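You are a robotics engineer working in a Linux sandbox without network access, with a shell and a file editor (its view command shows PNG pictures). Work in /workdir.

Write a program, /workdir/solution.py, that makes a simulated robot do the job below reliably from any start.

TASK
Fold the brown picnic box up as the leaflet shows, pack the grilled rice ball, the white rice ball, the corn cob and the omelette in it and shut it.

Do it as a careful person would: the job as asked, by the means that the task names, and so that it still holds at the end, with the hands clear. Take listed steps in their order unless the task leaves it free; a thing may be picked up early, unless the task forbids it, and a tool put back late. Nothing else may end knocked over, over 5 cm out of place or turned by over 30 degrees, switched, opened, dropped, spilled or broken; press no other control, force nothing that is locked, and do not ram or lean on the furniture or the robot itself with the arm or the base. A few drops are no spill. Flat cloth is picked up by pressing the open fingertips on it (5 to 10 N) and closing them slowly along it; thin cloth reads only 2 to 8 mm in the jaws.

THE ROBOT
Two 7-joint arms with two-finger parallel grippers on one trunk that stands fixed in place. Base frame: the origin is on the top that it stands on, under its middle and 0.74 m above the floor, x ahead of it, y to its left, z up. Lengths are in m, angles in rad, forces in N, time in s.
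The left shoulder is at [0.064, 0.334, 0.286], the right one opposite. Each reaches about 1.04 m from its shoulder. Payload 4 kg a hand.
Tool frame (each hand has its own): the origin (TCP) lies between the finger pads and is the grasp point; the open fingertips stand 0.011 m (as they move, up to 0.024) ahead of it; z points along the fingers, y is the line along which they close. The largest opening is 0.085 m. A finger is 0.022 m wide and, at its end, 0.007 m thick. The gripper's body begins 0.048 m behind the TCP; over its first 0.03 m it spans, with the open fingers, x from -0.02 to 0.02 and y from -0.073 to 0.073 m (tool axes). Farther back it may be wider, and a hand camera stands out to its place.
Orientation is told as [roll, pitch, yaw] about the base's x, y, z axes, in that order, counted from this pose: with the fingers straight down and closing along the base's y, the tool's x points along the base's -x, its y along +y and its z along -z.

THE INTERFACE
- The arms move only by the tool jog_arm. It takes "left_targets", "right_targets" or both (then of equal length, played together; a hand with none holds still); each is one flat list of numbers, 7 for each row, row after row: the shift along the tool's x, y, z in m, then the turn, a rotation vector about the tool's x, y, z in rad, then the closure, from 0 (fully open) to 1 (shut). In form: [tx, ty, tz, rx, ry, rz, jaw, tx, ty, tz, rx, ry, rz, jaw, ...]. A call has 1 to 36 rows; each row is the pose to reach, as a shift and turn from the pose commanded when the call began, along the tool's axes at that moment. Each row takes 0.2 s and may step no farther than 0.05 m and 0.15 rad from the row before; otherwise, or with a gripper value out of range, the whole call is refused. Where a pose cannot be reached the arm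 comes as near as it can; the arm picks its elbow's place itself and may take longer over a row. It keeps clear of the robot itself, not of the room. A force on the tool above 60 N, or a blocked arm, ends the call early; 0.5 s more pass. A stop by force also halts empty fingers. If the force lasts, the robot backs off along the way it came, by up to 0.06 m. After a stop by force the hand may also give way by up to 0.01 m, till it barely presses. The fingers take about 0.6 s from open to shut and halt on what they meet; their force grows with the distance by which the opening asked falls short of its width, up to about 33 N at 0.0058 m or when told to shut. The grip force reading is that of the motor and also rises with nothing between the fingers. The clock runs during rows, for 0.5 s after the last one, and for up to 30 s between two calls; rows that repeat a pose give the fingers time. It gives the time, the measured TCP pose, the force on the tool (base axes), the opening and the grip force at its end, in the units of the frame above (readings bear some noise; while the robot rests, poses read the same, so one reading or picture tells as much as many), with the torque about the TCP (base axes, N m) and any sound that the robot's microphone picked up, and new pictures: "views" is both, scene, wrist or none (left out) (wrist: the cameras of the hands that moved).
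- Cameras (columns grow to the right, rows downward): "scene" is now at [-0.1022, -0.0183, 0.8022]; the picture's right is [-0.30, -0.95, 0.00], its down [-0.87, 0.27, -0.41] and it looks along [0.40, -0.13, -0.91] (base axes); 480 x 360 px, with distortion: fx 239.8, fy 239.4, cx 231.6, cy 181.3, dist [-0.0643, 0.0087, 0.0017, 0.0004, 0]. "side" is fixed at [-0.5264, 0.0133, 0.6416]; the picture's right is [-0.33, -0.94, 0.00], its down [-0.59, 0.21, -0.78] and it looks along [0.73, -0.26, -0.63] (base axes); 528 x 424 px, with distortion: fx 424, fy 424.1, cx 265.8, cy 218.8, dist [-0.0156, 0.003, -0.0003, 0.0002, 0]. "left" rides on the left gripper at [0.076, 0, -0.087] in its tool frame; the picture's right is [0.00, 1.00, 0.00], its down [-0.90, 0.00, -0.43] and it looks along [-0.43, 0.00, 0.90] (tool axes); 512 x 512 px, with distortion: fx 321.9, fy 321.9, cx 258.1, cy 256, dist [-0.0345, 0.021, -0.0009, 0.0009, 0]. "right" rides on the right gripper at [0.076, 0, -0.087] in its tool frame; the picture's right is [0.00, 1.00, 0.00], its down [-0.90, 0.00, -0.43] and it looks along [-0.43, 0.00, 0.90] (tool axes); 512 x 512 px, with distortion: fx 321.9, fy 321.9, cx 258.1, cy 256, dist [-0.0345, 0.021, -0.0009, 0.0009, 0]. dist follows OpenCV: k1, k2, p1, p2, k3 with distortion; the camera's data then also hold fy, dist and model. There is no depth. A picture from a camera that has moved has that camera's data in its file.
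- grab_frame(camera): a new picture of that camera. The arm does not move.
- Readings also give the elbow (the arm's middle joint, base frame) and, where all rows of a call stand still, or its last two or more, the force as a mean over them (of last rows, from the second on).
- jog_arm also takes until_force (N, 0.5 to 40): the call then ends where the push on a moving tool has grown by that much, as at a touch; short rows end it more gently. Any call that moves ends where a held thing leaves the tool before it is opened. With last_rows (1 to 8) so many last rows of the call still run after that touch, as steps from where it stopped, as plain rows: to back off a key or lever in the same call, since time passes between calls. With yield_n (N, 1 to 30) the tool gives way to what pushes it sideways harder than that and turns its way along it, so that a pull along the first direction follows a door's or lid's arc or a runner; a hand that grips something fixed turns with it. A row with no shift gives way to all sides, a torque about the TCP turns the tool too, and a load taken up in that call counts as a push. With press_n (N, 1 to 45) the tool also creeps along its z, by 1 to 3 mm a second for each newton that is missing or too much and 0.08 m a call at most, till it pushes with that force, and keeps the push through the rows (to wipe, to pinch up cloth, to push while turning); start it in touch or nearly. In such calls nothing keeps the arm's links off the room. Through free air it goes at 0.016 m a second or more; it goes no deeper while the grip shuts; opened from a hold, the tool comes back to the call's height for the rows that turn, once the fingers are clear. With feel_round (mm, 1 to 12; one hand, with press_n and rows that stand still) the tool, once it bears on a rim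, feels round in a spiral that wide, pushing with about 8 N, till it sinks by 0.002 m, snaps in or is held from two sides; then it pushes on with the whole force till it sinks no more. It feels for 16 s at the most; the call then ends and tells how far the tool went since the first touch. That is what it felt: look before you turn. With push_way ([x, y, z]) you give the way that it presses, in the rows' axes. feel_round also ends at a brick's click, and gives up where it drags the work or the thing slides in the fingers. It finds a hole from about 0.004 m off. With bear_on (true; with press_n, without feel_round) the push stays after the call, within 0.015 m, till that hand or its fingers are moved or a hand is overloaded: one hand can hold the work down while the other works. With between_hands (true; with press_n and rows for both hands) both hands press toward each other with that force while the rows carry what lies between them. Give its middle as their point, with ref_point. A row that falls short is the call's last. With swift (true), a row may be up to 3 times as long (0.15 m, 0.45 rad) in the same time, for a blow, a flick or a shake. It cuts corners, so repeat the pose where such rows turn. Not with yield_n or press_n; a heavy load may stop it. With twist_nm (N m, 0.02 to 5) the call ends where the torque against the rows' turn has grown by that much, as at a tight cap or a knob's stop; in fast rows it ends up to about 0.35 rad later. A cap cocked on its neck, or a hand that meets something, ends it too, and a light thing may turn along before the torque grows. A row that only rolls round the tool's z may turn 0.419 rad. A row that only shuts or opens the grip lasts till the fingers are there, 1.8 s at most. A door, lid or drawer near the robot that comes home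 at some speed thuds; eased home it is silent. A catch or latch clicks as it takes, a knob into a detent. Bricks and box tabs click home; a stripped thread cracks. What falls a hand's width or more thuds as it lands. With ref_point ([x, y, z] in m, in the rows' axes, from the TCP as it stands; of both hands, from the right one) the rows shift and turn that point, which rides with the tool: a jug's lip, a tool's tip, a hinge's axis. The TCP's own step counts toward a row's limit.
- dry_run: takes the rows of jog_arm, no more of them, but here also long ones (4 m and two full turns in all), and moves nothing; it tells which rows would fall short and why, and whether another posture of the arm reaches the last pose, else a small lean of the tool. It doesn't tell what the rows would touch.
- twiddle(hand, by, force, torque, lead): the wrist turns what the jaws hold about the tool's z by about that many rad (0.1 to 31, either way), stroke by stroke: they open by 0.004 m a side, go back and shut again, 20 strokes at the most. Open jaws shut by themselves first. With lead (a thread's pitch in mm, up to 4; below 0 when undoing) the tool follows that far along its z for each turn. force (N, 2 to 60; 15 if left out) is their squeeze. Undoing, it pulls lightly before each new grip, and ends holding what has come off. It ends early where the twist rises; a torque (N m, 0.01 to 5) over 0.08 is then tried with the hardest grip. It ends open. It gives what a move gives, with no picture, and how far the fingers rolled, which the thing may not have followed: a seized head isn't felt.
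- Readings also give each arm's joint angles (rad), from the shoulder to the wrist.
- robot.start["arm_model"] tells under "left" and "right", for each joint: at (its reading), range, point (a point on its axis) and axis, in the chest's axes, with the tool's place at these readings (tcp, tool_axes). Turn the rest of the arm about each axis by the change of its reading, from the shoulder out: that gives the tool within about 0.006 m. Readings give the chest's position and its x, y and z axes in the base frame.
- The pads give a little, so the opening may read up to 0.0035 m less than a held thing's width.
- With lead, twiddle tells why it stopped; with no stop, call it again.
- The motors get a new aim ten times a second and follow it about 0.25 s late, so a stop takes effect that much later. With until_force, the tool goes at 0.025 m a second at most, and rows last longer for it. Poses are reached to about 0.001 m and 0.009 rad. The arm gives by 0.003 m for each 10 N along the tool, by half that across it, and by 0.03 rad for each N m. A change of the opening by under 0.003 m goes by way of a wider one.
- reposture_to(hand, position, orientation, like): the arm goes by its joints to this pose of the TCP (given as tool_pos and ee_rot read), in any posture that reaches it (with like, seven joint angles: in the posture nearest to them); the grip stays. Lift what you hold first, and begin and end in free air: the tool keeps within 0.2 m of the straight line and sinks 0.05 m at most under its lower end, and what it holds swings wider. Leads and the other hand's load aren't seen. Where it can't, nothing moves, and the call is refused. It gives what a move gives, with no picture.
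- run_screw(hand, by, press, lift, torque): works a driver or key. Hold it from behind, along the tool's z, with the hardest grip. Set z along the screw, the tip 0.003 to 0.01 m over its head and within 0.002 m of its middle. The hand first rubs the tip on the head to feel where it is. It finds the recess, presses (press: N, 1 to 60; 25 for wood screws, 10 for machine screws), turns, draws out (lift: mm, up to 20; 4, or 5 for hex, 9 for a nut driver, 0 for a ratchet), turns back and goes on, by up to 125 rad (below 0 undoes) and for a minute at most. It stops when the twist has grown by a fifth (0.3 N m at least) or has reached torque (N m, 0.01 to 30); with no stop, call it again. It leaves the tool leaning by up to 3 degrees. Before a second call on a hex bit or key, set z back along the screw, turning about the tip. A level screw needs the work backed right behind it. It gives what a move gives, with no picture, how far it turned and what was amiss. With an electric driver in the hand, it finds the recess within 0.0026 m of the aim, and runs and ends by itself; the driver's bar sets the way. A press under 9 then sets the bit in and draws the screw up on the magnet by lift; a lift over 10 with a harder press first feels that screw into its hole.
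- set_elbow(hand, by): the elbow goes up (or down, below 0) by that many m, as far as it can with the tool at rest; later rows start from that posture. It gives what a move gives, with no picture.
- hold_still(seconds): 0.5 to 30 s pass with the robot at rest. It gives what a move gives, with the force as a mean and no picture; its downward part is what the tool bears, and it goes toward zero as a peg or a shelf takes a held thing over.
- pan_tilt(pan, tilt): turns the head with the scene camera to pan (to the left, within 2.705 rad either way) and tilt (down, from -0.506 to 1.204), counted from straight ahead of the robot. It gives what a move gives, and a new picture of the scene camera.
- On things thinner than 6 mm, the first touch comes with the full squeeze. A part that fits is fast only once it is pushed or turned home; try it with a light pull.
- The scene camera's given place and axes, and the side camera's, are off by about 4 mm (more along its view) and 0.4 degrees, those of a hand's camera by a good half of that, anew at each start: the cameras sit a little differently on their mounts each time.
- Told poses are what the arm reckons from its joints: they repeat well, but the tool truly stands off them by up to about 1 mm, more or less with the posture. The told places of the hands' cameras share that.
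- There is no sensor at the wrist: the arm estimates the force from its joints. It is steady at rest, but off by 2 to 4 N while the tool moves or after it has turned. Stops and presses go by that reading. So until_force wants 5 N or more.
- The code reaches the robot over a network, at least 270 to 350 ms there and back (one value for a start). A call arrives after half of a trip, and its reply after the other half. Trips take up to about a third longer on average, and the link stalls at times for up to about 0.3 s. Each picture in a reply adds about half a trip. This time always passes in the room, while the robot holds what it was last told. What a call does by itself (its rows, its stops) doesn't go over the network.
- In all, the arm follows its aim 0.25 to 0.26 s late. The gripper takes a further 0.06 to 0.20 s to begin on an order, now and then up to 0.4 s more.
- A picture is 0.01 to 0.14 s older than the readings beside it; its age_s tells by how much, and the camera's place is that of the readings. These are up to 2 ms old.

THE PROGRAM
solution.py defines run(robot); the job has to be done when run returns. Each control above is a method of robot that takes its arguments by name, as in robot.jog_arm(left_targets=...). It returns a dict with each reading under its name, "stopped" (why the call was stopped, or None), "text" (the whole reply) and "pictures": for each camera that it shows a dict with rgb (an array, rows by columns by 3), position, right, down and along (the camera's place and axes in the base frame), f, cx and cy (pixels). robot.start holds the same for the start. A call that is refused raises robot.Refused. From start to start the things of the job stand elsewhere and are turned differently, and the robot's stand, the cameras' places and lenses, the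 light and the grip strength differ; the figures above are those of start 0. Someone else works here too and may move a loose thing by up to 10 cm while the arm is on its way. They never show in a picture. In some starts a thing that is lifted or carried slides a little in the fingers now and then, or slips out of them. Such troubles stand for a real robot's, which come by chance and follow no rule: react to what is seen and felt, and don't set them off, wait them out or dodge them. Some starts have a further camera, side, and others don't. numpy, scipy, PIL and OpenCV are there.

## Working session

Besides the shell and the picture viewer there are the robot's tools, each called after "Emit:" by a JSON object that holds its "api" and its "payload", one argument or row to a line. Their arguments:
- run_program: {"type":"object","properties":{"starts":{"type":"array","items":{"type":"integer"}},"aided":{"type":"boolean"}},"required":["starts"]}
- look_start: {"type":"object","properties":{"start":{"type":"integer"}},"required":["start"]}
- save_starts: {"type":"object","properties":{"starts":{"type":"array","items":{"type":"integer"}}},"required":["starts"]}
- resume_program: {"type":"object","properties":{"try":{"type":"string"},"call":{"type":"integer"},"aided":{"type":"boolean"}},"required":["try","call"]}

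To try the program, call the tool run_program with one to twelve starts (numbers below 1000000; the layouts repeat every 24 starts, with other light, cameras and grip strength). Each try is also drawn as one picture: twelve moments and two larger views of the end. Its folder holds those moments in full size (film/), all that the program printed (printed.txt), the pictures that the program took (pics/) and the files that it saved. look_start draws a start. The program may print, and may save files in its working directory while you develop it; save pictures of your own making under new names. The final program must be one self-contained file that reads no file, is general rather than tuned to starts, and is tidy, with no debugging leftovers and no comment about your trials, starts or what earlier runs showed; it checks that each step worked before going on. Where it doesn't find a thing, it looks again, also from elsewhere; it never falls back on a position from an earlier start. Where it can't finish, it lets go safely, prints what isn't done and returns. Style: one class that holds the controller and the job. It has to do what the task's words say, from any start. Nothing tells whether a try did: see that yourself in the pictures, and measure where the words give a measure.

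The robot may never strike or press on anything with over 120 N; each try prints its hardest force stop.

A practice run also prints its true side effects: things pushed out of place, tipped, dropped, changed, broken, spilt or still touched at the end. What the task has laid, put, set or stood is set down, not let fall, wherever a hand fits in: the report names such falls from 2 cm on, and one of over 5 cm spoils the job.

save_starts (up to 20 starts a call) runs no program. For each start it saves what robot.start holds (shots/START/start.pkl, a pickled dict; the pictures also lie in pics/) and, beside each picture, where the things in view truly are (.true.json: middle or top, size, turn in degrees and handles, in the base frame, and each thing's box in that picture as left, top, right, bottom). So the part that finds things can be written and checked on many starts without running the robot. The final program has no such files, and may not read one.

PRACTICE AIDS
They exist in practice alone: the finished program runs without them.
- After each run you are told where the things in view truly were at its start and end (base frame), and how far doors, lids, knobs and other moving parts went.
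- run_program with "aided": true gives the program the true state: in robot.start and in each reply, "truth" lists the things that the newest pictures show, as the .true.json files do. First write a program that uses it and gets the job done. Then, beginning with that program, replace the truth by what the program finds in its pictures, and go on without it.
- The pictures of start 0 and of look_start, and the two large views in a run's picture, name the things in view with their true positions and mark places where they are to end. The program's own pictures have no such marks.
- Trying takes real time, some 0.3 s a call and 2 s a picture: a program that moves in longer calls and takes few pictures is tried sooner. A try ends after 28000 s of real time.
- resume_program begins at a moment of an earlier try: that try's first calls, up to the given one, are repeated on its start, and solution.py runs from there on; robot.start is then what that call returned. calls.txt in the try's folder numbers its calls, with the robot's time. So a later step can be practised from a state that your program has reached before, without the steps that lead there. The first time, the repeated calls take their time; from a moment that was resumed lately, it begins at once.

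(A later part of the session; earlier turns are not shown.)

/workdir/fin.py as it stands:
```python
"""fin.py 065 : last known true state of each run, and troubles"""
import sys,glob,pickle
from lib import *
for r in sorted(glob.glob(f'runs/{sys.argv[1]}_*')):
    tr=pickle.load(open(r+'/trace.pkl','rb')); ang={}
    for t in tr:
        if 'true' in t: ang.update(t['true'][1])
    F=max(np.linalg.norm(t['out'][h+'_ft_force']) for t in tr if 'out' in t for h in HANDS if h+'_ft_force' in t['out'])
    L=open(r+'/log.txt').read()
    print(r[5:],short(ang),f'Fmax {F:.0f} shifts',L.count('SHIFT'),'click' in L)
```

Emit:
{"api": "run_program", "payload": {
  "starts": [146,147,149,152,153,154,155,156,157,162,164,165],
  "aided": true
}}

```text
start 146: the program ran to its end; ended at 1626 s after 594 calls; force stops 0; side effects: none; picture: runs/069_start146/film.png
truly, at the start (base frame, m): brown picnic box middle [0.167, -0.169, 0.002], turned 18.0 degrees; grilled rice ball middle [0.414, -0.471, 0.025], turned 29.0 degrees; brown picnic box inside top [0.167, -0.168, 0.003], turned 18.0 degrees; white rice ball middle [0.421, -0.309, 0.025], turned -9.0 degrees; corn cob middle [0.418, -0.394, 0.026], turned -1.0 degrees; omelette middle [0.422, -0.232, 0.023], turned 5.0 degrees; leaflet middle [0.353, 0.125, 0.133], turned -44.0 degrees; lid middle [0.778, -0.509, 0.341], turned -155.0 degrees; purple wipes tub middle [0.778, -0.509, 0.286], turned -155.0 degrees; brown picnic box right side middle [0.274, -0.135, 0.002], turned to 0.0 degrees (shut 90.0, open 0.0); brown picnic box right front ear middle [0.308, -0.242, 0.002], turned to -0.0 degrees (shut 90.0, open 0.0); pale serving board middle [0.419, -0.355, 0.006], turned -1.0 degrees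; brown picnic box right back ear middle [0.24, -0.029, 0.002], turned to 0.0 degrees (shut 90.0, open 0.0)
truly, at the end (base frame, m): brown picnic box middle [-0.149, 0.16, 0.002], turned -11.0 degrees; grilled rice ball middle [-0.177, 0.221, 0.016], turned 49.0 degrees; white rice ball middle [-0.118, 0.12, 0.016], turned -11.0 degrees; corn cob middle [-0.193, 0.134, 0.017], turned -12.0 degrees
truly, parts that move: brown picnic box right side turns from 90 (shut) to 0 (open) degrees: 0 at the start, 0 to 160.7 on the way, 90.2 at the end; brown picnic box right front ear turns from 90 (shut) to 0 (open) degrees: -0 at the start, -77.9 to 92.1 on the way, 89.6 at the end; brown picnic box right back ear turns from 90 (shut) to 0 (open) degrees: 0 at the start, -77.9 to 90.5 on the way, 89.5 at the end; brown picnic box front wall turns from 90 (shut) to 0 (open) degrees: -0 at the start, -0.1 to 90.5 on the way, 89.5 at the end; brown picnic box back wall turns from 90 (shut) to 0 (open) degrees: -0 at the start, -0.9 to 90.5 on the way, 87.5 at the end; brown picnic box wall top turns from 90 (shut) to 0 (open) degrees: -0 at the start, -0 to 98.5 on the way, 92.9 at the end; brown picnic box inner wall turns from 90 (shut) to 0 (open) degrees: -0 at the start, -0 to 109.6 on the way, 86.3 at the end; brown picnic box right lid wing turns from 90 (shut) to 0 (open) degrees: 0 at the start, 0 to 172 on the way, 99.1 at the end
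#594 END real 2783

start 147: the program ran to its end; ended at 2022 s after 726 calls; force stops 0; side effects: none; picture: runs/069_start147/film.png
truly, at the start (base frame, m): brown picnic box middle [0.035, 0.18, 0.002], turned 0.0 degrees; grilled rice ball middle [0.115, -0.154, 0.025], turned -41.0 degrees; brown picnic box inside top [0.035, 0.181, 0.003], turned 0.0 degrees; white rice ball middle [0.27, -0.104, 0.025], turned -79.0 degrees; corn cob middle [0.189, -0.131, 0.026], turned -71.0 degrees; omelette middle [0.342, -0.079, 0.023], turned -65.0 degrees; leaflet middle [0.419, 0.227, 0.133], turned -99.0 degrees; purple wipes tub middle [0.34, -0.56, 0.286], turned 160.0 degrees; lid middle [0.34, -0.56, 0.341], turned 160.0 degrees; pale serving board middle [0.226, -0.119, 0.006], turned -71.0 degrees; brown picnic box right side middle [0.148, 0.18, 0.002], turned to 0.0 degrees (shut 90.0, open 0.0); brown picnic box right front ear middle [0.147, 0.067, 0.002], turned to -0.0 degrees (shut 90.0, open 0.0)
truly, at the end (base frame, m): brown picnic box middle [0.168, 0.078, 0.002], turned 4.0 degrees; grilled rice ball middle [0.209, 0.048, 0.016], turned -86.0 degrees; brown picnic box inside top [0.168, 0.08, 0.003], turned 4.0 degrees; white rice ball middle [0.135, 0.041, 0.016], turned -177.0 degrees; corn cob middle [0.204, 0.126, 0.017], turned -176.0 degrees; omelette middle [0.13, 0.12, 0.014], turned -26.0 degrees; lid middle [0.34, -0.56, 0.341], turned 160.0 degrees; purple wipes tub middle [0.34, -0.56, 0.286], turned 160.0 degrees
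truly, parts that move: brown picnic box right side turns from 90 (shut) to 0 (open) degrees: 0 at the start, 0 to 161.2 on the way, 90 at the end; brown picnic box right front ear turns from 90 (shut) to 0 (open) degrees: -0 at the start, -78.9 to 91.5 on the way, 89.6 at the end; brown picnic box front wall turns from 90 (shut) to 0 (open) degrees: -0 at the start, -0.6 to 90.5 on the way, 89.4 at the end; brown picnic box right back ear turns from 90 (shut) to 0 (open) degrees: 0 at the start, -78.9 to 92.2 on the way, 89.5 at the end; brown picnic box inner wall turns from 90 (shut) to 0 (open) degrees: -0 at the start, -0 to 109.4 on the way, 91.6 at the end; brown picnic box back wall turns from 90 (shut) to 0 (open) degrees: -0 at the start, -1.5 to 90.5 on the way, 87.5 at the end; brown picnic box left front ear turns from 90 (shut) to 0 (open) degrees: -0 at the start, -78.1 to 91.3 on the way, 89.6 at the end; brown picnic box right lid wing turns from 90 (shut) to 0 (open) degrees: 0 at the start, 0 to 172 on the way, 100.4 at the end
Trying again: the lid has not stayed folded.
#726 END real 3384

start 149: the program ran to its end; ended at 1282 s after 483 calls; force stops 0; side effects: none; picture: runs/069_start149/film.png
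truly, at the start (base frame, m): brown picnic box middle [0.32, -0.366, 0.002], turned 67.0 degrees; grilled rice ball middle [0.591, -0.538, 0.025], turned 5.0 degrees; brown picnic box inside top [0.318, -0.365, 0.003], turned 67.0 degrees; white rice ball middle [0.662, -0.392, 0.025], turned -33.0 degrees; corn cob middle [0.626, -0.469, 0.026], turned -25.0 degrees; omelette middle [0.693, -0.322, 0.023], turned -19.0 degrees; leaflet middle [0.484, -0.069, 0.133], turned -47.0 degrees; brown picnic box left front ear middle [0.38, -0.513, 0.002], turned to -0.0 degrees (shut 90.0, open 0.0); brown picnic box inner wall middle [0.476, -0.431, 0.002], turned to -0.0 degrees (shut 90.0, open 0.0); brown picnic box wall top middle [0.45, -0.42, 0.002], turned to -0.0 degrees (shut 90.0, open 0.0); brown picnic box front wall middle [0.423, -0.409, 0.002], turned to -0.0 degrees (shut 90.0, open 0.0); brown picnic box left side middle [0.276, -0.469, 0.002], turned to 0.0 degrees (shut 90.0, open 0.0); pale serving board middle [0.642, -0.433, 0.006], turned -25.0 degrees; brown picnic box right front ear middle [0.467, -0.306, 0.002], turned to -0.0 degrees (shut 90.0, open 0.0); brown picnic box right side middle [0.363, -0.262, 0.002], turned to 0.0 degrees (shut 90.0, open 0.0); brown picnic box left back ear middle [0.173, -0.426, 0.002], turned to 0.0 degrees (shut 90.0, open 0.0)
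truly, at the end (base frame, m): brown picnic box middle [0.309, -0.347, 0.002], turned 121.0 degrees; grilled rice ball middle [0.357, -0.361, 0.016], turned -60.0 degrees; brown picnic box inside top [0.308, -0.348, 0.003], turned 121.0 degrees; white rice ball middle [0.287, -0.404, 0.016], turned -59.0 degrees; corn cob middle [0.317, -0.295, 0.017], turned -30.0 degrees; omelette middle [0.253, -0.336, 0.014], turned -179.0 degrees
truly, parts that move: brown picnic box left front ear turns from 90 (shut) to 0 (open) degrees: -0 at the start, -78.6 to 91.3 on the way, 89.6 at the end; brown picnic box inner wall turns from 90 (shut) to 0 (open) degrees: -0 at the start, -0 to 109.3 on the way, 86.6 at the end; brown picnic box wall top turns from 90 (shut) to 0 (open) degrees: -0 at the start, -0.6 to 98.6 on the way, 92.6 at the end; brown picnic box front wall turns from 90 (shut) to 0 (open) degrees: -0 at the start, -0.1 to 90.5 on the way, 89.5 at the end; brown picnic box left side turns from 90 (shut) to 0 (open) degrees: 0 at the start, 0 to 160.9 on the way, 90 at the end; brown picnic box right front ear turns from 90 (shut) to 0 (open) degrees: -0 at the start, -78.7 to 91.6 on the way, 89.6 at the end; brown picnic box right side turns from 90 (shut) to 0 (open) degrees: 0 at the start, 0 to 161 on the way, 90.7 at the end; brown picnic box left back ear turns from 90 (shut) to 0 (open) degrees: 0 at the start, -78.6 to 90.2 on the way, 89.5 at the end
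Trying again: the lid has not stayed folded.
#483 END real 1747

start 152: the program ran to its end; ended at 1361 s after 520 calls; force stops 0; side effects: none; picture: runs/069_start152/film.png
truly, at the start (base frame, m): brown picnic box middle [0.183, -0.192, 0.002], turned 51.0 degrees; grilled rice ball middle [0.577, -0.166, 0.025], turned 179.0 degrees; brown picnic box inside top [0.182, -0.19, 0.003], turned 51.0 degrees; white rice ball middle [0.491, -0.303, 0.025], turned 141.0 degrees; corn cob middle [0.536, -0.231, 0.026], turned 149.0 degrees; omelette middle [0.452, -0.369, 0.023], turned 155.0 degrees; leaflet middle [0.321, 0.088, 0.133], turned -54.0 degrees; brown picnic box right side middle [0.254, -0.105, 0.002], turned to 0.0 degrees (shut 90.0, open 0.0); brown picnic box right front ear middle [0.341, -0.176, 0.002], turned to -0.0 degrees (shut 90.0, open 0.0); brown picnic box right back ear middle [0.167, -0.034, 0.002], turned to 0.0 degrees (shut 90.0, open 0.0); purple wipes tub middle [0.778, -0.509, 0.286], turned -155.0 degrees; lid middle [0.778, -0.509, 0.341], turned -155.0 degrees; brown picnic box front wall middle [0.27, -0.263, 0.002], turned to -0.0 degrees (shut 90.0, open 0.0); brown picnic box wall top middle [0.292, -0.281, 0.002], turned to -0.0 degrees (shut 90.0, open 0.0); pale serving board middle [0.515, -0.264, 0.006], turned 149.0 degrees; brown picnic box inner wall middle [0.314, -0.299, 0.002], turned to -0.0 degrees (shut 90.0, open 0.0)
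truly, at the end (base frame, m): brown picnic box middle [0.328, -0.271, 0.002], turned 67.0 degrees; grilled rice ball middle [0.374, -0.247, 0.016], turned 157.0 degrees; brown picnic box inside top [0.327, -0.27, 0.003], turned 67.0 degrees; white rice ball middle [0.349, -0.322, 0.016], turned -173.0 degrees; corn cob middle [0.301, -0.216, 0.017], turned 156.0 degrees; omelette middle [0.275, -0.289, 0.014], turned -173.0 degrees
truly, parts that move: brown picnic box right side turns from 90 (shut) to 0 (open) degrees: 0 at the start, 0 to 161.4 on the way, 90.4 at the end; brown picnic box right front ear turns from 90 (shut) to 0 (open) degrees: -0 at the start, -78.9 to 90.6 on the way, 89.6 at the end; brown picnic box right back ear turns from 90 (shut) to 0 (open) degrees: 0 at the start, -78.9 to 94.4 on the way, 89.5 at the end; brown picnic box front wall turns from 90 (shut) to 0 (open) degrees: -0 at the start, -0.1 to 90.5 on the way, 89.5 at the end; brown picnic box wall top turns from 90 (shut) to 0 (open) degrees: -0 at the start, -0.9 to 98 on the way, 91.7 at the end; brown picnic box inner wall turns from 90 (shut) to 0 (open) degrees: -0 at the start, -0 to 109.6 on the way, 87.5 at the end; brown picnic box back wall turns from 90 (shut) to 0 (open) degrees: -0 at the start, -0.5 to 90.5 on the way, 87.5 at the end; brown picnic box right lid wing turns from 90 (shut) to 0 (open) degrees: 0 at the start, 0 to 172 on the way, 99.4 at the end
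#520 END real 2049

start 153: the program ran to its end; ended at 1538 s after 574 calls; force stops 0; side effects: none; picture: runs/069_start153/film.png
truly, at the start (base frame, m): brown picnic box middle [0.1, -0.126, 0.002], turned 145.0 degrees; grilled rice ball middle [0.317, 0.017, 0.025], turned 76.0 degrees; brown picnic box inside top [0.099, -0.128, 0.003], turned 145.0 degrees; white rice ball middle [0.202, 0.132, 0.025], turned 38.0 degrees; corn cob middle [0.263, 0.072, 0.026], turned 46.0 degrees; omelette middle [0.146, 0.184, 0.023], turned 52.0 degrees; purple wipes tub middle [0.368, 0.495, 0.286], turned -65.0 degrees; brown picnic box left front ear middle [0.257, -0.098, 0.002], turned to -0.0 degrees (shut 90.0, open 0.0); pale serving board middle [0.235, 0.099, 0.006], turned 46.0 degrees; brown picnic box left side middle [0.193, -0.19, 0.002], turned to 0.0 degrees (shut 90.0, open 0.0); brown picnic box inner wall middle [0.197, 0.013, 0.002], turned to -0.0 degrees (shut 90.0, open 0.0); brown picnic box wall top middle [0.181, -0.01, 0.002], turned to -0.0 degrees (shut 90.0, open 0.0); brown picnic box front wall middle [0.165, -0.034, 0.002], turned to -0.0 degrees (shut 90.0, open 0.0)
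truly, at the end (base frame, m): brown picnic box middle [0.141, -0.116, 0.002], turned 108.0 degrees; grilled rice ball middle [0.157, -0.07, 0.016], turned 48.0 degrees; brown picnic box inside top [0.14, -0.117, 0.003], turned 108.0 degrees; white rice ball middle [0.076, -0.094, 0.016], turned 51.0 degrees; corn cob middle [0.19, -0.145, 0.017], turned -13.0 degrees; omelette middle [0.11, -0.161, 0.014], turned 78.0 degrees; lid middle [0.368, 0.495, 0.341], turned -65.0 degrees; purple wipes tub middle [0.368, 0.495, 0.286], turned -65.0 degrees
truly, parts that move: brown picnic box left front ear turns from 90 (shut) to 0 (open) degrees: -0 at the start, -78.9 to 91.8 on the way, 89.6 at the end; brown picnic box left side turns from 90 (shut) to 0 (open) degrees: 0 at the start, 0 to 161.2 on the way, 91.2 at the end; brown picnic box inner wall turns from 90 (shut) to 0 (open) degrees: -0 at the start, -0 to 108.7 on the way, 89.9 at the end; brown picnic box wall top turns from 90 (shut) to 0 (open) degrees: -0 at the start, -0.7 to 98.4 on the way, 89.3 at the end; brown picnic box front wall turns from 90 (shut) to 0 (open) degrees: -0 at the start, -0.1 to 90.5 on the way, 89.4 at the end; brown picnic box right front ear turns from 90 (shut) to 0 (open) degrees: -0 at the start, -78.9 to 92.6 on the way, 89.6 at the end; brown picnic box right side turns from 90 (shut) to 0 (open) degrees: 0 at the start, 0 to 161.3 on the way, 90 at the end; brown picnic box left back ear turns from 90 (shut) to 0 (open) degrees: 0 at the start, -78.9 to 95.3 on the way, 89.5 at the end
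#574 END real 2394

start 154: the program ran to its end; ended at 1624 s after 612 calls; force stops 0; side effects: none; picture: runs/069_start154/film.png
truly, at the start (base frame, m): brown picnic box middle [0.053, 0.155, 0.002], turned -2.0 degrees; grilled rice ball middle [0.038, -0.168, 0.025], turned -52.0 degrees; brown picnic box inside top [0.053, 0.156, 0.003], turned -2.0 degrees; white rice ball middle [0.199, -0.149, 0.025], turned -90.0 degrees; corn cob middle [0.115, -0.16, 0.026], turned -82.0 degrees; omelette middle [0.275, -0.138, 0.023], turned -76.0 degrees; lid middle [0.34, -0.56, 0.341], turned 160.0 degrees; purple wipes tub middle [0.34, -0.56, 0.286], turned 160.0 degrees; leaflet middle [0.455, 0.243, 0.133], turned -98.0 degrees; pale serving board middle [0.153, -0.155, 0.006], turned -82.0 degrees
truly, at the end (base frame, m): brown picnic box middle [0.203, 0.141, 0.002], turned -3.0 degrees; grilled rice ball middle [0.239, 0.105, 0.016], turned -2.0 degrees; white rice ball middle [0.242, 0.185, 0.016], turned -2.0 degrees; corn cob middle [0.16, 0.108, 0.017], turned -92.0 degrees; omelette middle [0.167, 0.186, 0.014], turned -63.0 degrees; lid middle [0.34, -0.56, 0.341], turned 160.0 degrees; purple wipes tub middle [0.34, -0.56, 0.286], turned 160.0 degrees
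truly, parts that move: brown picnic box right side turns from 90 (shut) to 0 (open) degrees: 0 at the start, 0 to 161.4 on the way, 90.3 at the end; brown picnic box inner wall turns from 90 (shut) to 0 (open) degrees: -0 at the start, -0 to 109 on the way, 88 at the end; brown picnic box wall top turns from 90 (shut) to 0 (open) degrees: -0 at the start, -0 to 98.4 on the way, 91.2 at the end; brown picnic box front wall turns from 90 (shut) to 0 (open) degrees: -0 at the start, -0 to 90.5 on the way, 89.4 at the end; brown picnic box right back ear turns from 90 (shut) to 0 (open) degrees: 0 at the start, -78.8 to 90 on the way, 89.5 at the end; brown picnic box left front ear turns from 90 (shut) to 0 (open) degrees: -0 at the start, -78.7 to 93.3 on the way, 89.6 at the end; brown picnic box left side turns from 90 (shut) to 0 (open) degrees: 0 at the start, 0 to 161 on the way, 90.4 at the end; brown picnic box back wall turns from 90 (shut) to 0 (open) degrees: -0 at the start, -0.6 to 90.5 on the way, 87.5 at the end
#612 END real 2598

start 155: the program ran to its end; ended at 1965 s after 708 calls; force stops 0; side effects: none; picture: runs/069_start155/film.png
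truly, at the start (base frame, m): brown picnic box middle [0.15, 0.112, 0.002], turned 1.0 degrees; grilled rice ball middle [0.156, -0.191, 0.025], turned -44.0 degrees; brown picnic box inside top [0.15, 0.114, 0.003], turned 1.0 degrees; white rice ball middle [0.313, -0.15, 0.025], turned -82.0 degrees; corn cob middle [0.231, -0.173, 0.026], turned -74.0 degrees; omelette middle [0.387, -0.129, 0.023], turned -68.0 degrees; leaflet middle [0.411, 0.271, 0.133], turned -81.0 degrees; lid middle [0.34, -0.56, 0.341], turned 160.0 degrees; purple wipes tub middle [0.34, -0.56, 0.286], turned 160.0 degrees; brown picnic box right side middle [0.262, 0.114, 0.002], turned to 0.0 degrees (shut 90.0, open 0.0); pale serving board middle [0.268, -0.162, 0.006], turned -74.0 degrees; brown picnic box right front ear middle [0.263, 0.001, 0.002], turned to -0.0 degrees (shut 90.0, open 0.0); brown picnic box right back ear middle [0.26, 0.226, 0.002], turned to 0.0 degrees (shut 90.0, open 0.0); brown picnic box front wall middle [0.151, 0.0, 0.002], turned to -0.0 degrees (shut 90.0, open 0.0); brown picnic box right lid wing middle [0.248, 0.336, 0.002], turned to 0.0 degrees (shut 90.0, open 0.0); brown picnic box wall top middle [0.152, -0.029, 0.002], turned to -0.0 degrees (shut 90.0, open 0.0)
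truly, at the end (base frame, m): brown picnic box middle [0.034, 0.506, 0.002], turned 91.0 degrees; grilled rice ball middle [0.068, 0.544, 0.016], turned 91.0 degrees; brown picnic box inside top [0.032, 0.506, 0.003], turned 91.0 degrees; white rice ball middle [0.066, 0.469, 0.016], turned 1.0 degrees; corn cob middle [-0.012, 0.466, 0.017], turned 2.0 degrees; omelette middle [-0.009, 0.543, 0.014], turned -29.0 degrees; lid middle [0.34, -0.56, 0.341], turned 160.0 degrees; purple wipes tub middle [0.34, -0.56, 0.286], turned 160.0 degrees
truly, parts that move: brown picnic box right side turns from 90 (shut) to 0 (open) degrees: 0 at the start, 0 to 161.3 on the way, 89.6 at the end; brown picnic box right front ear turns from 90 (shut) to 0 (open) degrees: -0 at the start, -78.9 to 90 on the way, 89.6 at the end; brown picnic box right back ear turns from 90 (shut) to 0 (open) degrees: 0 at the start, -78.8 to 95.5 on the way, 89.4 at the end; brown picnic box front wall turns from 90 (shut) to 0 (open) degrees: -0 at the start, -0.2 to 90.5 on the way, 89.4 at the end; brown picnic box right lid wing turns from 90 (shut) to 0 (open) degrees: 0 at the start, 0 to 172 on the way, 100.9 at the end; brown picnic box wall top turns from 90 (shut) to 0 (open) degrees: -0 at the start, -0.5 to 98.5 on the way, 90.1 at the end; brown picnic box back wall turns from 90 (shut) to 0 (open) degrees: -0 at the start, -0.5 to 90.5 on the way, 87.6 at the end; brown picnic box left side turns from 90 (shut) to 0 (open) degrees: 0 at the start, 0 to 161.3 on the way, 89.9 at the end
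#708 END real 3387

start 156: the program ran to its end; ended at 1256 s after 471 calls; force stops 0; side effects: none; picture: runs/069_start156/film.png
truly, at the start (base frame, m): brown picnic box middle [0.233, -0.206, 0.002], turned 54.0 degrees; grilled rice ball middle [0.313, -0.549, 0.025], turned -6.0 degrees; brown picnic box inside top [0.232, -0.205, 0.003], turned 54.0 degrees; white rice ball middle [0.41, -0.42, 0.025], turned -44.0 degrees; corn cob middle [0.36, -0.488, 0.026], turned -36.0 degrees; omelette middle [0.455, -0.357, 0.023], turned -30.0 degrees; leaflet middle [0.385, 0.072, 0.133], turned -47.0 degrees; pale serving board middle [0.383, -0.457, 0.006], turned -36.0 degrees; brown picnic box right front ear middle [0.39, -0.181, 0.002], turned to -0.0 degrees (shut 90.0, open 0.0); brown picnic box right side middle [0.299, -0.115, 0.002], turned to 0.0 degrees (shut 90.0, open 0.0); brown picnic box left front ear middle [0.258, -0.362, 0.002], turned to -0.0 degrees (shut 90.0, open 0.0); brown picnic box inner wall middle [0.37, -0.305, 0.002], turned to -0.0 degrees (shut 90.0, open 0.0); brown picnic box wall top middle [0.347, -0.289, 0.002], turned to -0.0 degrees (shut 90.0, open 0.0); brown picnic box front wall middle [0.324, -0.272, 0.002], turned to -0.0 degrees (shut 90.0, open 0.0); brown picnic box right back ear middle [0.208, -0.049, 0.002], turned to 0.0 degrees (shut 90.0, open 0.0); brown picnic box left side middle [0.167, -0.297, 0.002], turned to 0.0 degrees (shut 90.0, open 0.0)
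truly, at the end (base frame, m): brown picnic box middle [0.312, -0.205, 0.002], turned 73.0 degrees; grilled rice ball middle [0.274, -0.153, 0.016], turned 12.0 degrees; brown picnic box inside top [0.311, -0.205, 0.003], turned 73.0 degrees; white rice ball middle [0.361, -0.18, 0.016], turned -47.0 degrees; corn cob middle [0.258, -0.231, 0.017], turned -17.0 degrees; omelette middle [0.33, -0.253, 0.014], turned -47.0 degrees
truly, parts that move: brown picnic box right front ear turns from 90 (shut) to 0 (open) degrees: -0 at the start, -78.4 to 118.1 on the way, 89.6 at the end; brown picnic box right side turns from 90 (shut) to 0 (open) degrees: 0 at the start, 0 to 161.2 on the way, 91 at the end; brown picnic box left front ear turns from 90 (shut) to 0 (open) degrees: -0 at the start, -35 to 90 on the way, 89.6 at the end; brown picnic box inner wall turns from 90 (shut) to 0 (open) degrees: -0 at the start, -0 to 108.9 on the way, 89.2 at the end; brown picnic box wall top turns from 90 (shut) to 0 (open) degrees: -0 at the start, -0 to 98.4 on the way, 90 at the end; brown picnic box front wall turns from 90 (shut) to 0 (open) degrees: -0 at the start, -0.1 to 90.5 on the way, 89.4 at the end; brown picnic box right back ear turns from 90 (shut) to 0 (open) degrees: 0 at the start, -78.9 to 92.9 on the way, 89.5 at the end; brown picnic box left side turns from 90 (shut) to 0 (open) degrees: 0 at the start, 0 to 148.4 on the way, 89.5 at the end
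#471 END real 1773

start 157: the program ran to its end; ended at 1271 s after 504 calls; force stops 0; side effects: none; picture: runs/069_start157/film.png
truly, at the start (base frame, m): brown picnic box middle [0.288, -0.327, 0.002], turned 54.0 degrees; grilled rice ball middle [0.429, -0.551, 0.025], turned -38.0 degrees; brown picnic box inside top [0.286, -0.326, 0.003], turned 54.0 degrees; white rice ball middle [0.58, -0.493, 0.025], turned -76.0 degrees; corn cob middle [0.501, -0.524, 0.026], turned -68.0 degrees; omelette middle [0.651, -0.464, 0.023], turned -62.0 degrees; leaflet middle [0.383, 0.0, 0.133], turned -48.0 degrees; brown picnic box inner wall middle [0.425, -0.427, 0.002], turned to -0.0 degrees (shut 90.0, open 0.0); brown picnic box wall top middle [0.402, -0.411, 0.002], turned to -0.0 degrees (shut 90.0, open 0.0); brown picnic box front wall middle [0.378, -0.394, 0.002], turned to -0.0 degrees (shut 90.0, open 0.0); brown picnic box left front ear middle [0.313, -0.484, 0.002], turned to -0.0 degrees (shut 90.0, open 0.0); pale serving board middle [0.537, -0.51, 0.006], turned -68.0 degrees; brown picnic box right front ear middle [0.445, -0.303, 0.002], turned to -0.0 degrees (shut 90.0, open 0.0); brown picnic box left side middle [0.222, -0.418, 0.002], turned to 0.0 degrees (shut 90.0, open 0.0); brown picnic box right side middle [0.354, -0.237, 0.002], turned to 0.0 degrees (shut 90.0, open 0.0); brown picnic box right back ear middle [0.264, -0.171, 0.002], turned to 0.0 degrees (shut 90.0, open 0.0)
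truly, at the end (base frame, m): brown picnic box middle [0.316, -0.295, 0.002], turned 64.0 degrees; grilled rice ball middle [0.371, -0.277, 0.016], turned -56.0 degrees; brown picnic box inside top [0.315, -0.295, 0.003], turned 64.0 degrees; white rice ball middle [0.331, -0.344, 0.016], turned -116.0 degrees; corn cob middle [0.258, -0.311, 0.017], turned -57.0 degrees; omelette middle [0.297, -0.244, 0.014], turned -56.0 degrees
truly, parts that move: brown picnic box inner wall turns from 90 (shut) to 0 (open) degrees: -0 at the start, -0 to 109.9 on the way, 89.2 at the end; brown picnic box wall top turns from 90 (shut) to 0 (open) degrees: -0 at the start, -0.8 to 97.9 on the way, 90 at the end; brown picnic box front wall turns from 90 (shut) to 0 (open) degrees: -0 at the start, -0.1 to 90.5 on the way, 89.4 at the end; brown picnic box left front ear turns from 90 (shut) to 0 (open) degrees: -0 at the start, -75.7 to 91.5 on the way, 89.6 at the end; brown picnic box right front ear turns from 90 (shut) to 0 (open) degrees: -0 at the start, -78.4 to 93.3 on the way, 89.6 at the end; brown picnic box left side turns from 90 (shut) to 0 (open) degrees: 0 at the start, 0 to 160.6 on the way, 90 at the end; brown picnic box right side turns from 90 (shut) to 0 (open) degrees: 0 at the start, 0 to 160.9 on the way, 89.9 at the end; brown picnic box right back ear turns from 90 (shut) to 0 (open) degrees: 0 at the start, -78.4 to 95.6 on the way, 89.5 at the end
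Trying again: the grilled rice ball is not where it was.
#504 END real 1874

start 162: the program ran to its end; ended at 1365 s after 504 calls; force stops 0; side effects: none; picture: runs/069_start162/film.png
truly, at the start (base frame, m): brown picnic box middle [0.29, -0.365, 0.002], turned 47.0 degrees; grilled rice ball middle [0.578, -0.338, 0.025], turned -138.0 degrees; brown picnic box inside top [0.288, -0.364, 0.003], turned 47.0 degrees; white rice ball middle [0.61, -0.497, 0.025], turned -176.0 degrees; corn cob middle [0.592, -0.414, 0.026], turned -168.0 degrees; omelette middle [0.626, -0.572, 0.023], turned -162.0 degrees; leaflet middle [0.413, -0.004, 0.133], turned -32.0 degrees; brown picnic box inner wall middle [0.413, -0.481, 0.002], turned to -0.0 degrees (shut 90.0, open 0.0); brown picnic box wall top middle [0.393, -0.462, 0.002], turned to -0.0 degrees (shut 90.0, open 0.0); brown picnic box front wall middle [0.372, -0.442, 0.002], turned to -0.0 degrees (shut 90.0, open 0.0); brown picnic box left front ear middle [0.295, -0.524, 0.002], turned to -0.0 degrees (shut 90.0, open 0.0); brown picnic box right front ear middle [0.448, -0.36, 0.002], turned to -0.0 degrees (shut 90.0, open 0.0); brown picnic box left side middle [0.213, -0.447, 0.002], turned to 0.0 degrees (shut 90.0, open 0.0); pale serving board middle [0.601, -0.452, 0.006], turned -168.0 degrees; brown picnic box right side middle [0.366, -0.283, 0.002], turned to 0.0 degrees (shut 90.0, open 0.0); brown picnic box right back ear middle [0.285, -0.207, 0.002], turned to 0.0 degrees (shut 90.0, open 0.0)
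truly, at the end (base frame, m): brown picnic box middle [0.359, -0.343, 0.002], turned 124.0 degrees; grilled rice ball middle [0.407, -0.36, 0.016], turned -147.0 degrees; brown picnic box inside top [0.358, -0.344, 0.003], turned 124.0 degrees; white rice ball middle [0.339, -0.398, 0.016], turned 93.0 degrees; corn cob middle [0.366, -0.289, 0.017], turned -176.0 degrees; omelette middle [0.304, -0.333, 0.014], turned -116.0 degrees
truly, parts that move: brown picnic box inner wall turns from 90 (shut) to 0 (open) degrees: -0 at the start, -0 to 109 on the way, 89.5 at the end; brown picnic box wall top turns from 90 (shut) to 0 (open) degrees: -0 at the start, -0.5 to 94.6 on the way, 89.7 at the end; brown picnic box front wall turns from 90 (shut) to 0 (open) degrees: -0 at the start, -0.1 to 90.5 on the way, 89.4 at the end; brown picnic box left front ear turns from 90 (shut) to 0 (open) degrees: -0 at the start, -77.5 to 92.4 on the way, 89.6 at the end; brown picnic box right front ear turns from 90 (shut) to 0 (open) degrees: -0 at the start, -78.8 to 95.4 on the way, 89.6 at the end; brown picnic box left side turns from 90 (shut) to 0 (open) degrees: 0 at the start, 0 to 160.6 on the way, 90.1 at the end; brown picnic box right side turns from 90 (shut) to 0 (open) degrees: 0 at the start, 0 to 161.1 on the way, 91.3 at the end; brown picnic box right back ear turns from 90 (shut) to 0 (open) degrees: 0 at the start, -78.8 to 93 on the way, 89.5 at the end
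Trying again: the lid has not stayed folded.
#504 END real 2038

start 164: the program ran to its end; ended at 1748 s after 629 calls; force stops 0; side effects: none; picture: runs/069_start164/film.png
truly, at the start (base frame, m): brown picnic box middle [0.227, -0.24, 0.002], turned 36.0 degrees; grilled rice ball middle [0.324, -0.493, 0.025], turned -29.0 degrees; brown picnic box inside top [0.226, -0.238, 0.003], turned 36.0 degrees; white rice ball middle [0.465, -0.413, 0.025], turned -67.0 degrees; corn cob middle [0.391, -0.456, 0.026], turned -59.0 degrees; omelette middle [0.531, -0.373, 0.023], turned -53.0 degrees; leaflet middle [0.336, 0.038, 0.133], turned -57.0 degrees; pale serving board middle [0.425, -0.436, 0.006], turned -59.0 degrees; brown picnic box right back ear middle [0.252, -0.084, 0.002], turned to 0.0 degrees (shut 90.0, open 0.0); brown picnic box right side middle [0.318, -0.174, 0.002], turned to 0.0 degrees (shut 90.0, open 0.0); brown picnic box right lid wing middle [0.18, 0.0, 0.002], turned to 0.0 degrees (shut 90.0, open 0.0); brown picnic box inner wall middle [0.325, -0.378, 0.002], turned to -0.0 degrees (shut 90.0, open 0.0); brown picnic box right front ear middle [0.383, -0.266, 0.002], turned to -0.0 degrees (shut 90.0, open 0.0); brown picnic box back wall middle [0.161, -0.149, 0.002], turned to -0.0 degrees (shut 90.0, open 0.0); lid middle [0.849, -0.58, 0.341], turned -155.0 degrees; purple wipes tub middle [0.849, -0.58, 0.286], turned -155.0 degrees
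truly, at the end (base frame, m): brown picnic box middle [-0.059, 0.207, 0.002], turned 60.0 degrees; grilled rice ball middle [-0.048, 0.159, 0.016], turned 60.0 degrees; brown picnic box inside top [-0.06, 0.208, 0.003], turned 60.0 degrees; white rice ball middle [-0.011, 0.222, 0.016], turned -119.0 degrees; corn cob middle [-0.119, 0.196, 0.017], turned -62.0 degrees; omelette middle [-0.075, 0.26, 0.014], turned -61.0 degrees
truly, parts that move: brown picnic box right back ear turns from 90 (shut) to 0 (open) degrees: 0 at the start, -78.9 to 93.1 on the way, 89.5 at the end; brown picnic box right side turns from 90 (shut) to 0 (open) degrees: 0 at the start, 0 to 161.3 on the way, 89.9 at the end; brown picnic box right lid wing turns from 90 (shut) to 0 (open) degrees: 0 at the start, 0 to 172 on the way, 101.3 at the end; brown picnic box inner wall turns from 90 (shut) to 0 (open) degrees: -0 at the start, -0 to 109.1 on the way, 87.3 at the end; brown picnic box right front ear turns from 90 (shut) to 0 (open) degrees: -0 at the start, -78.8 to 91.5 on the way, 89.6 at the end; brown picnic box back wall turns from 90 (shut) to 0 (open) degrees: -0 at the start, -0.8 to 90.5 on the way, 87.5 at the end; brown picnic box wall top turns from 90 (shut) to 0 (open) degrees: -0 at the start, -0 to 98.7 on the way, 91.9 at the end; brown picnic box lid turns from 90 (shut) to 0 (open) degrees: 0 at the start, -0.7 to 91.9 on the way, 91.8 at the end
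#629 END real 2891

start 165: the program ran to its end; ended at 1380 s after 528 calls; force stops 0; side effects: none; picture: runs/069_start165/film.png
truly, at the start (base frame, m): brown picnic box middle [0.241, -0.371, 0.002], turned 46.0 degrees; grilled rice ball middle [0.382, -0.581, 0.025], turned -15.0 degrees; brown picnic box inside top [0.24, -0.37, 0.003], turned 46.0 degrees; white rice ball middle [0.499, -0.469, 0.025], turned -53.0 degrees; corn cob middle [0.438, -0.528, 0.026], turned -45.0 degrees; omelette middle [0.553, -0.414, 0.023], turned -39.0 degrees; leaflet middle [0.388, -0.025, 0.133], turned -47.0 degrees; pale serving board middle [0.466, -0.501, 0.006], turned -45.0 degrees; brown picnic box inner wall middle [0.363, -0.489, 0.002], turned to -0.0 degrees (shut 90.0, open 0.0); brown picnic box wall top middle [0.343, -0.47, 0.002], turned to -0.0 degrees (shut 90.0, open 0.0); brown picnic box right front ear middle [0.4, -0.369, 0.002], turned to -0.0 degrees (shut 90.0, open 0.0); brown picnic box front wall middle [0.322, -0.449, 0.002], turned to -0.0 degrees (shut 90.0, open 0.0); brown picnic box left front ear middle [0.244, -0.53, 0.002], turned to -0.0 degrees (shut 90.0, open 0.0); brown picnic box right side middle [0.32, -0.291, 0.002], turned to 0.0 degrees (shut 90.0, open 0.0)
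truly, at the end (base frame, m): brown picnic box middle [0.306, -0.268, 0.002], turned 55.0 degrees; grilled rice ball middle [0.351, -0.249, 0.016], turned -5.0 degrees; brown picnic box inside top [0.304, -0.267, 0.003], turned 55.0 degrees; white rice ball middle [0.311, -0.318, 0.016], turned -36.0 degrees; corn cob middle [0.247, -0.275, 0.017], turned -35.0 degrees; omelette middle [0.294, -0.214, 0.014], turned -5.0 degrees
truly, parts that move: brown picnic box inner wall turns from 90 (shut) to 0 (open) degrees: -0 at the start, -0 to 109.5 on the way, 88.4 at the end; brown picnic box wall top turns from 90 (shut) to 0 (open) degrees: -0 at the start, -0.4 to 97.7 on the way, 90.8 at the end; brown picnic box right front ear turns from 90 (shut) to 0 (open) degrees: -0 at the start, -78.9 to 92.4 on the way, 89.6 at the end; brown picnic box front wall turns from 90 (shut) to 0 (open) degrees: -0 at the start, -0.1 to 90.5 on the way, 89.4 at the end; brown picnic box left front ear turns from 90 (shut) to 0 (open) degrees: -0 at the start, -52.6 to 92.4 on the way, 89.6 at the end; brown picnic box right side turns from 90 (shut) to 0 (open) degrees: 0 at the start, 0 to 161.2 on the way, 89.8 at the end; brown picnic box right back ear turns from 90 (shut) to 0 (open) degrees: 0 at the start, -78.9 to 94.3 on the way, 89.5 at the end; brown picnic box back wall turns from 90 (shut) to 0 (open) degrees: -0 at the start, -0.5 to 90.5 on the way, 87.6 at the end
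#528 END real 2058
```

```bash
cd /workdir && export OMP_NUM_THREADS=1 OPENBLAS_NUM_THREADS=1 && python3 fin.py 069 2>&1 | head -60; python3 t35.py '069*' 3 12 2>&1 | tail -30
```

```text
069_start146 back=88 flap=88 front=90 inner=86 lbe=90 lfe=90 ls=91 lw=99 lid=92 ridge=93 rbe=90 rfe=90 rs=90 rw=99 Fmax 39 shifts 5 True
069_start147 back=88 flap=88 front=89 inner=92 lbe=90 lfe=90 ls=91 lw=101 lid=92 ridge=88 rbe=90 rfe=90 rs=90 rw=100 Fmax 41 shifts 13 True
069_start149 back=88 flap=88 front=90 inner=87 lbe=90 lfe=90 ls=90 lw=99 lid=92 ridge=93 rbe=90 rfe=90 rs=91 rw=100 Fmax 39 shifts 3 True
069_start152 back=88 flap=88 front=90 inner=88 lbe=90 lfe=90 ls=91 lw=99 lid=92 ridge=92 rbe=90 rfe=90 rs=90 rw=99 Fmax 38 shifts 7 True
069_start153 back=87 flap=88 front=89 inner=90 lbe=90 lfe=90 ls=91 lw=99 lid=92 ridge=89 rbe=90 rfe=90 rs=90 rw=99 Fmax 39 shifts 9 True
069_start154 back=88 flap=88 front=89 inner=88 lbe=90 lfe=90 ls=90 lw=100 lid=92 ridge=91 rbe=90 rfe=90 rs=90 rw=98 Fmax 37 shifts 8 True
069_start155 back=88 flap=88 front=89 inner=89 lbe=90 lfe=90 ls=90 lw=101 lid=92 ridge=90 rbe=89 rfe=90 rs=90 rw=101 Fmax 37 shifts 14 True
069_start156 back=88 flap=87 front=89 inner=89 lbe=89 lfe=90 ls=90 lw=99 lid=92 ridge=90 rbe=90 rfe=90 rs=91 rw=100 Fmax 40 shifts 4 True
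069_start157 back=87 flap=88 front=89 inner=89 lbe=90 lfe=90 ls=90 lw=101 lid=92 ridge=90 rbe=90 rfe=90 rs=90 rw=99 Fmax 39 shifts 5 True
069_start162 back=88 flap=88 front=89 inner=90 lbe=90 lfe=90 ls=90 lw=99 lid=92 ridge=90 rbe=90 rfe=90 rs=91 rw=101 Fmax 38 shifts 5 True
069_start164 back=88 flap=88 front=90 inner=87 lbe=90 lfe=90 ls=91 lw=100 lid=92 ridge=92 rbe=90 rfe=90 rs=90 rw=101 Fmax 38 shifts 8 True
069_start165 back=88 flap=87 front=89 inner=88 lbe=90 lfe=90 ls=90 lw=99 lid=92 ridge=91 rbe=90 rfe=90 rs=90 rw=100 Fmax 39 shifts 7 True
069_146 L14  | 0,27 w34/1 F-1,4 | -1,24 w28/2 F1,1! | -0,24 w28/2 F-0,1 | 0,12 w28/2 F-1,6 | 1,12 w9/22 F0,1 | 10,13 w30/0 F-0,2 | 10,75 w30/0 F-1,2 | -7,75 w0/32 F-2,2 | -7,75 w0/33 F-2,2
069_147 L-0  | -1,25 w35/2 F2,-1 | -1,20 w28/1 F4,-1 | 0,8 w28/1 F4,1 | -1,9 w9/30 F5,-1 | 10,9 w30/0 F1,-2 | 10,70 w30/0 F2,-5 | -7,70 w0/26 F2,-3 | -7,71 w0/25 F1,-3 | -7,54 w0/26 F2,-1 click
069_149 L-0  | 1,23 w27/3 F-4,4 | 3,19 w31/4 F-2,1! | 3,13 w30/4 F-1,1! | 1,9 w28/2 F-0,0! | 1,7 w26/2 F-2,1 | 1,9 w9/20 F-0,1 | 12,10 w30/0 F-0,1 | 11,72 w30/0 F-0,1 | -6,72 w0/19 F-0,1 click
069_152 L-14  | 1,28 w35/1 F-2,4 | 1,24 w29/2 F1,2! | 1,25 w29/2 F0,4 | 2,10 w29/3 F-1,2 | 2,12 w10/20 F1,0 | 11,13 w30/0 F0,1 click | 11,75 w30/0 F1,0 | -6,75 w0/19 F-0,1 | -6,75 w0/19 F0,2
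069_153 L14  | 1,29 w26/5 F-5,7 | 1,15 w28/4 F-3,5 | 2,15 w20/18 F6,-1 | 1,15 w19/17 F6,-1 | 1,10 w28/3 F-2,2 | 1,13 w16/13 F4,-1 | 1,12 w9/14 F-2,-1 | 10,13 w30/0 F1,-0 | 10,75 w30/0 F0,-0
069_154 L-0  | 2,25 w35/1 F0,3 | 1,21 w28/1 F2,2 | 2,7 w28/1 F2,1 | 2,9 w9/18 F2,-0 | 12,10 w30/0 F2,0 | 12,72 w30/0 F2,-0 | -5,71 w0/18 F2,-0 | -5,71 w0/18 F2,-0 click | -5,55 w0/14 F3,5
069_155 L0  | 1,23 w28/2 F-4,2 | 1,18 w28/2 F-2,-3! | 2,9 w28/2 F-2,2 | 5,10 w14/21 F-3,1 | 2,10 w9/19 F-2,-1 | 12,10 w30/0 F-1,-1 | 11,72 w30/0 F-1,-1 | -5,72 w0/17 F-1,-1 | -5,72 w0/17 F-0,-1
069_156 L-14  | 1,26 w28/2 F-2,2 | 1,21 w28/2 F-0,-1! | 1,12 w28/3 F-2,3 | -0,13 w9/30 F3,-1 | 11,14 w30/0 F-0,-1 | 11,76 w30/0 F-0,-1 | -7,75 w0/27 F-1,-1 | -7,75 w0/27 F-1,-1 click | -6,57 w0/27 F-0,1
069_157 L-14  | 1,26 w28/3 F-3,6 | 1,22 w28/2 F-0,-1! | 1,10 w28/2 F-1,6 | 1,12 w9/29 F4,-1 | 11,12 w30/0 F-1,3 | 11,75 w30/0 F1,1 | -6,74 w0/32 F-1,0 | -6,74 w0/32 F-0,-1 | -6,57 w0/31 F-0,6 click
069_162 L-0  | 2,25 w35/2 F-2,1 | -0,22 w27/1 F-0,0! | 0,22 w27/1 F1,2 | 2,7 w27/1 F-1,2 | 2,9 w9/18 F1,-2 | 12,9 w30/0 F-1,-0 | 12,72 w30/0 F0,-3 | -6,72 w0/18 F-1,-2 | -6,72 w0/18 F-1,-1
069_164 L-14  | 1,25 w28/2 F-4,5 | -0,16 w28/2 F-1,-1! | 1,10 w27/1 F-1,-0 | 1,12 w9/34 F-0,-1 | 12,13 w30/0 F-1,0 | 11,75 w30/0 F-1,-1 | -6,74 w0/30 F-1,-1 click | -6,74 w0/30 F-1,-1 | -6,57 w0/29 F-2,2
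069_165 L-27  | 4,32 w34/0 F1,2! | 1,30 w35/1 F0,2 | -0,27 w28/2 F3,-1! | 0,27 w27/1 F3,2 | 2,12 w28/1 F2,2 | 7,14 w20/16 F-0,1 | 6,14 w18/16 F-0,1 | 1,12 w28/1 F1,1 | 2,15 w12/16 F1,-0
```

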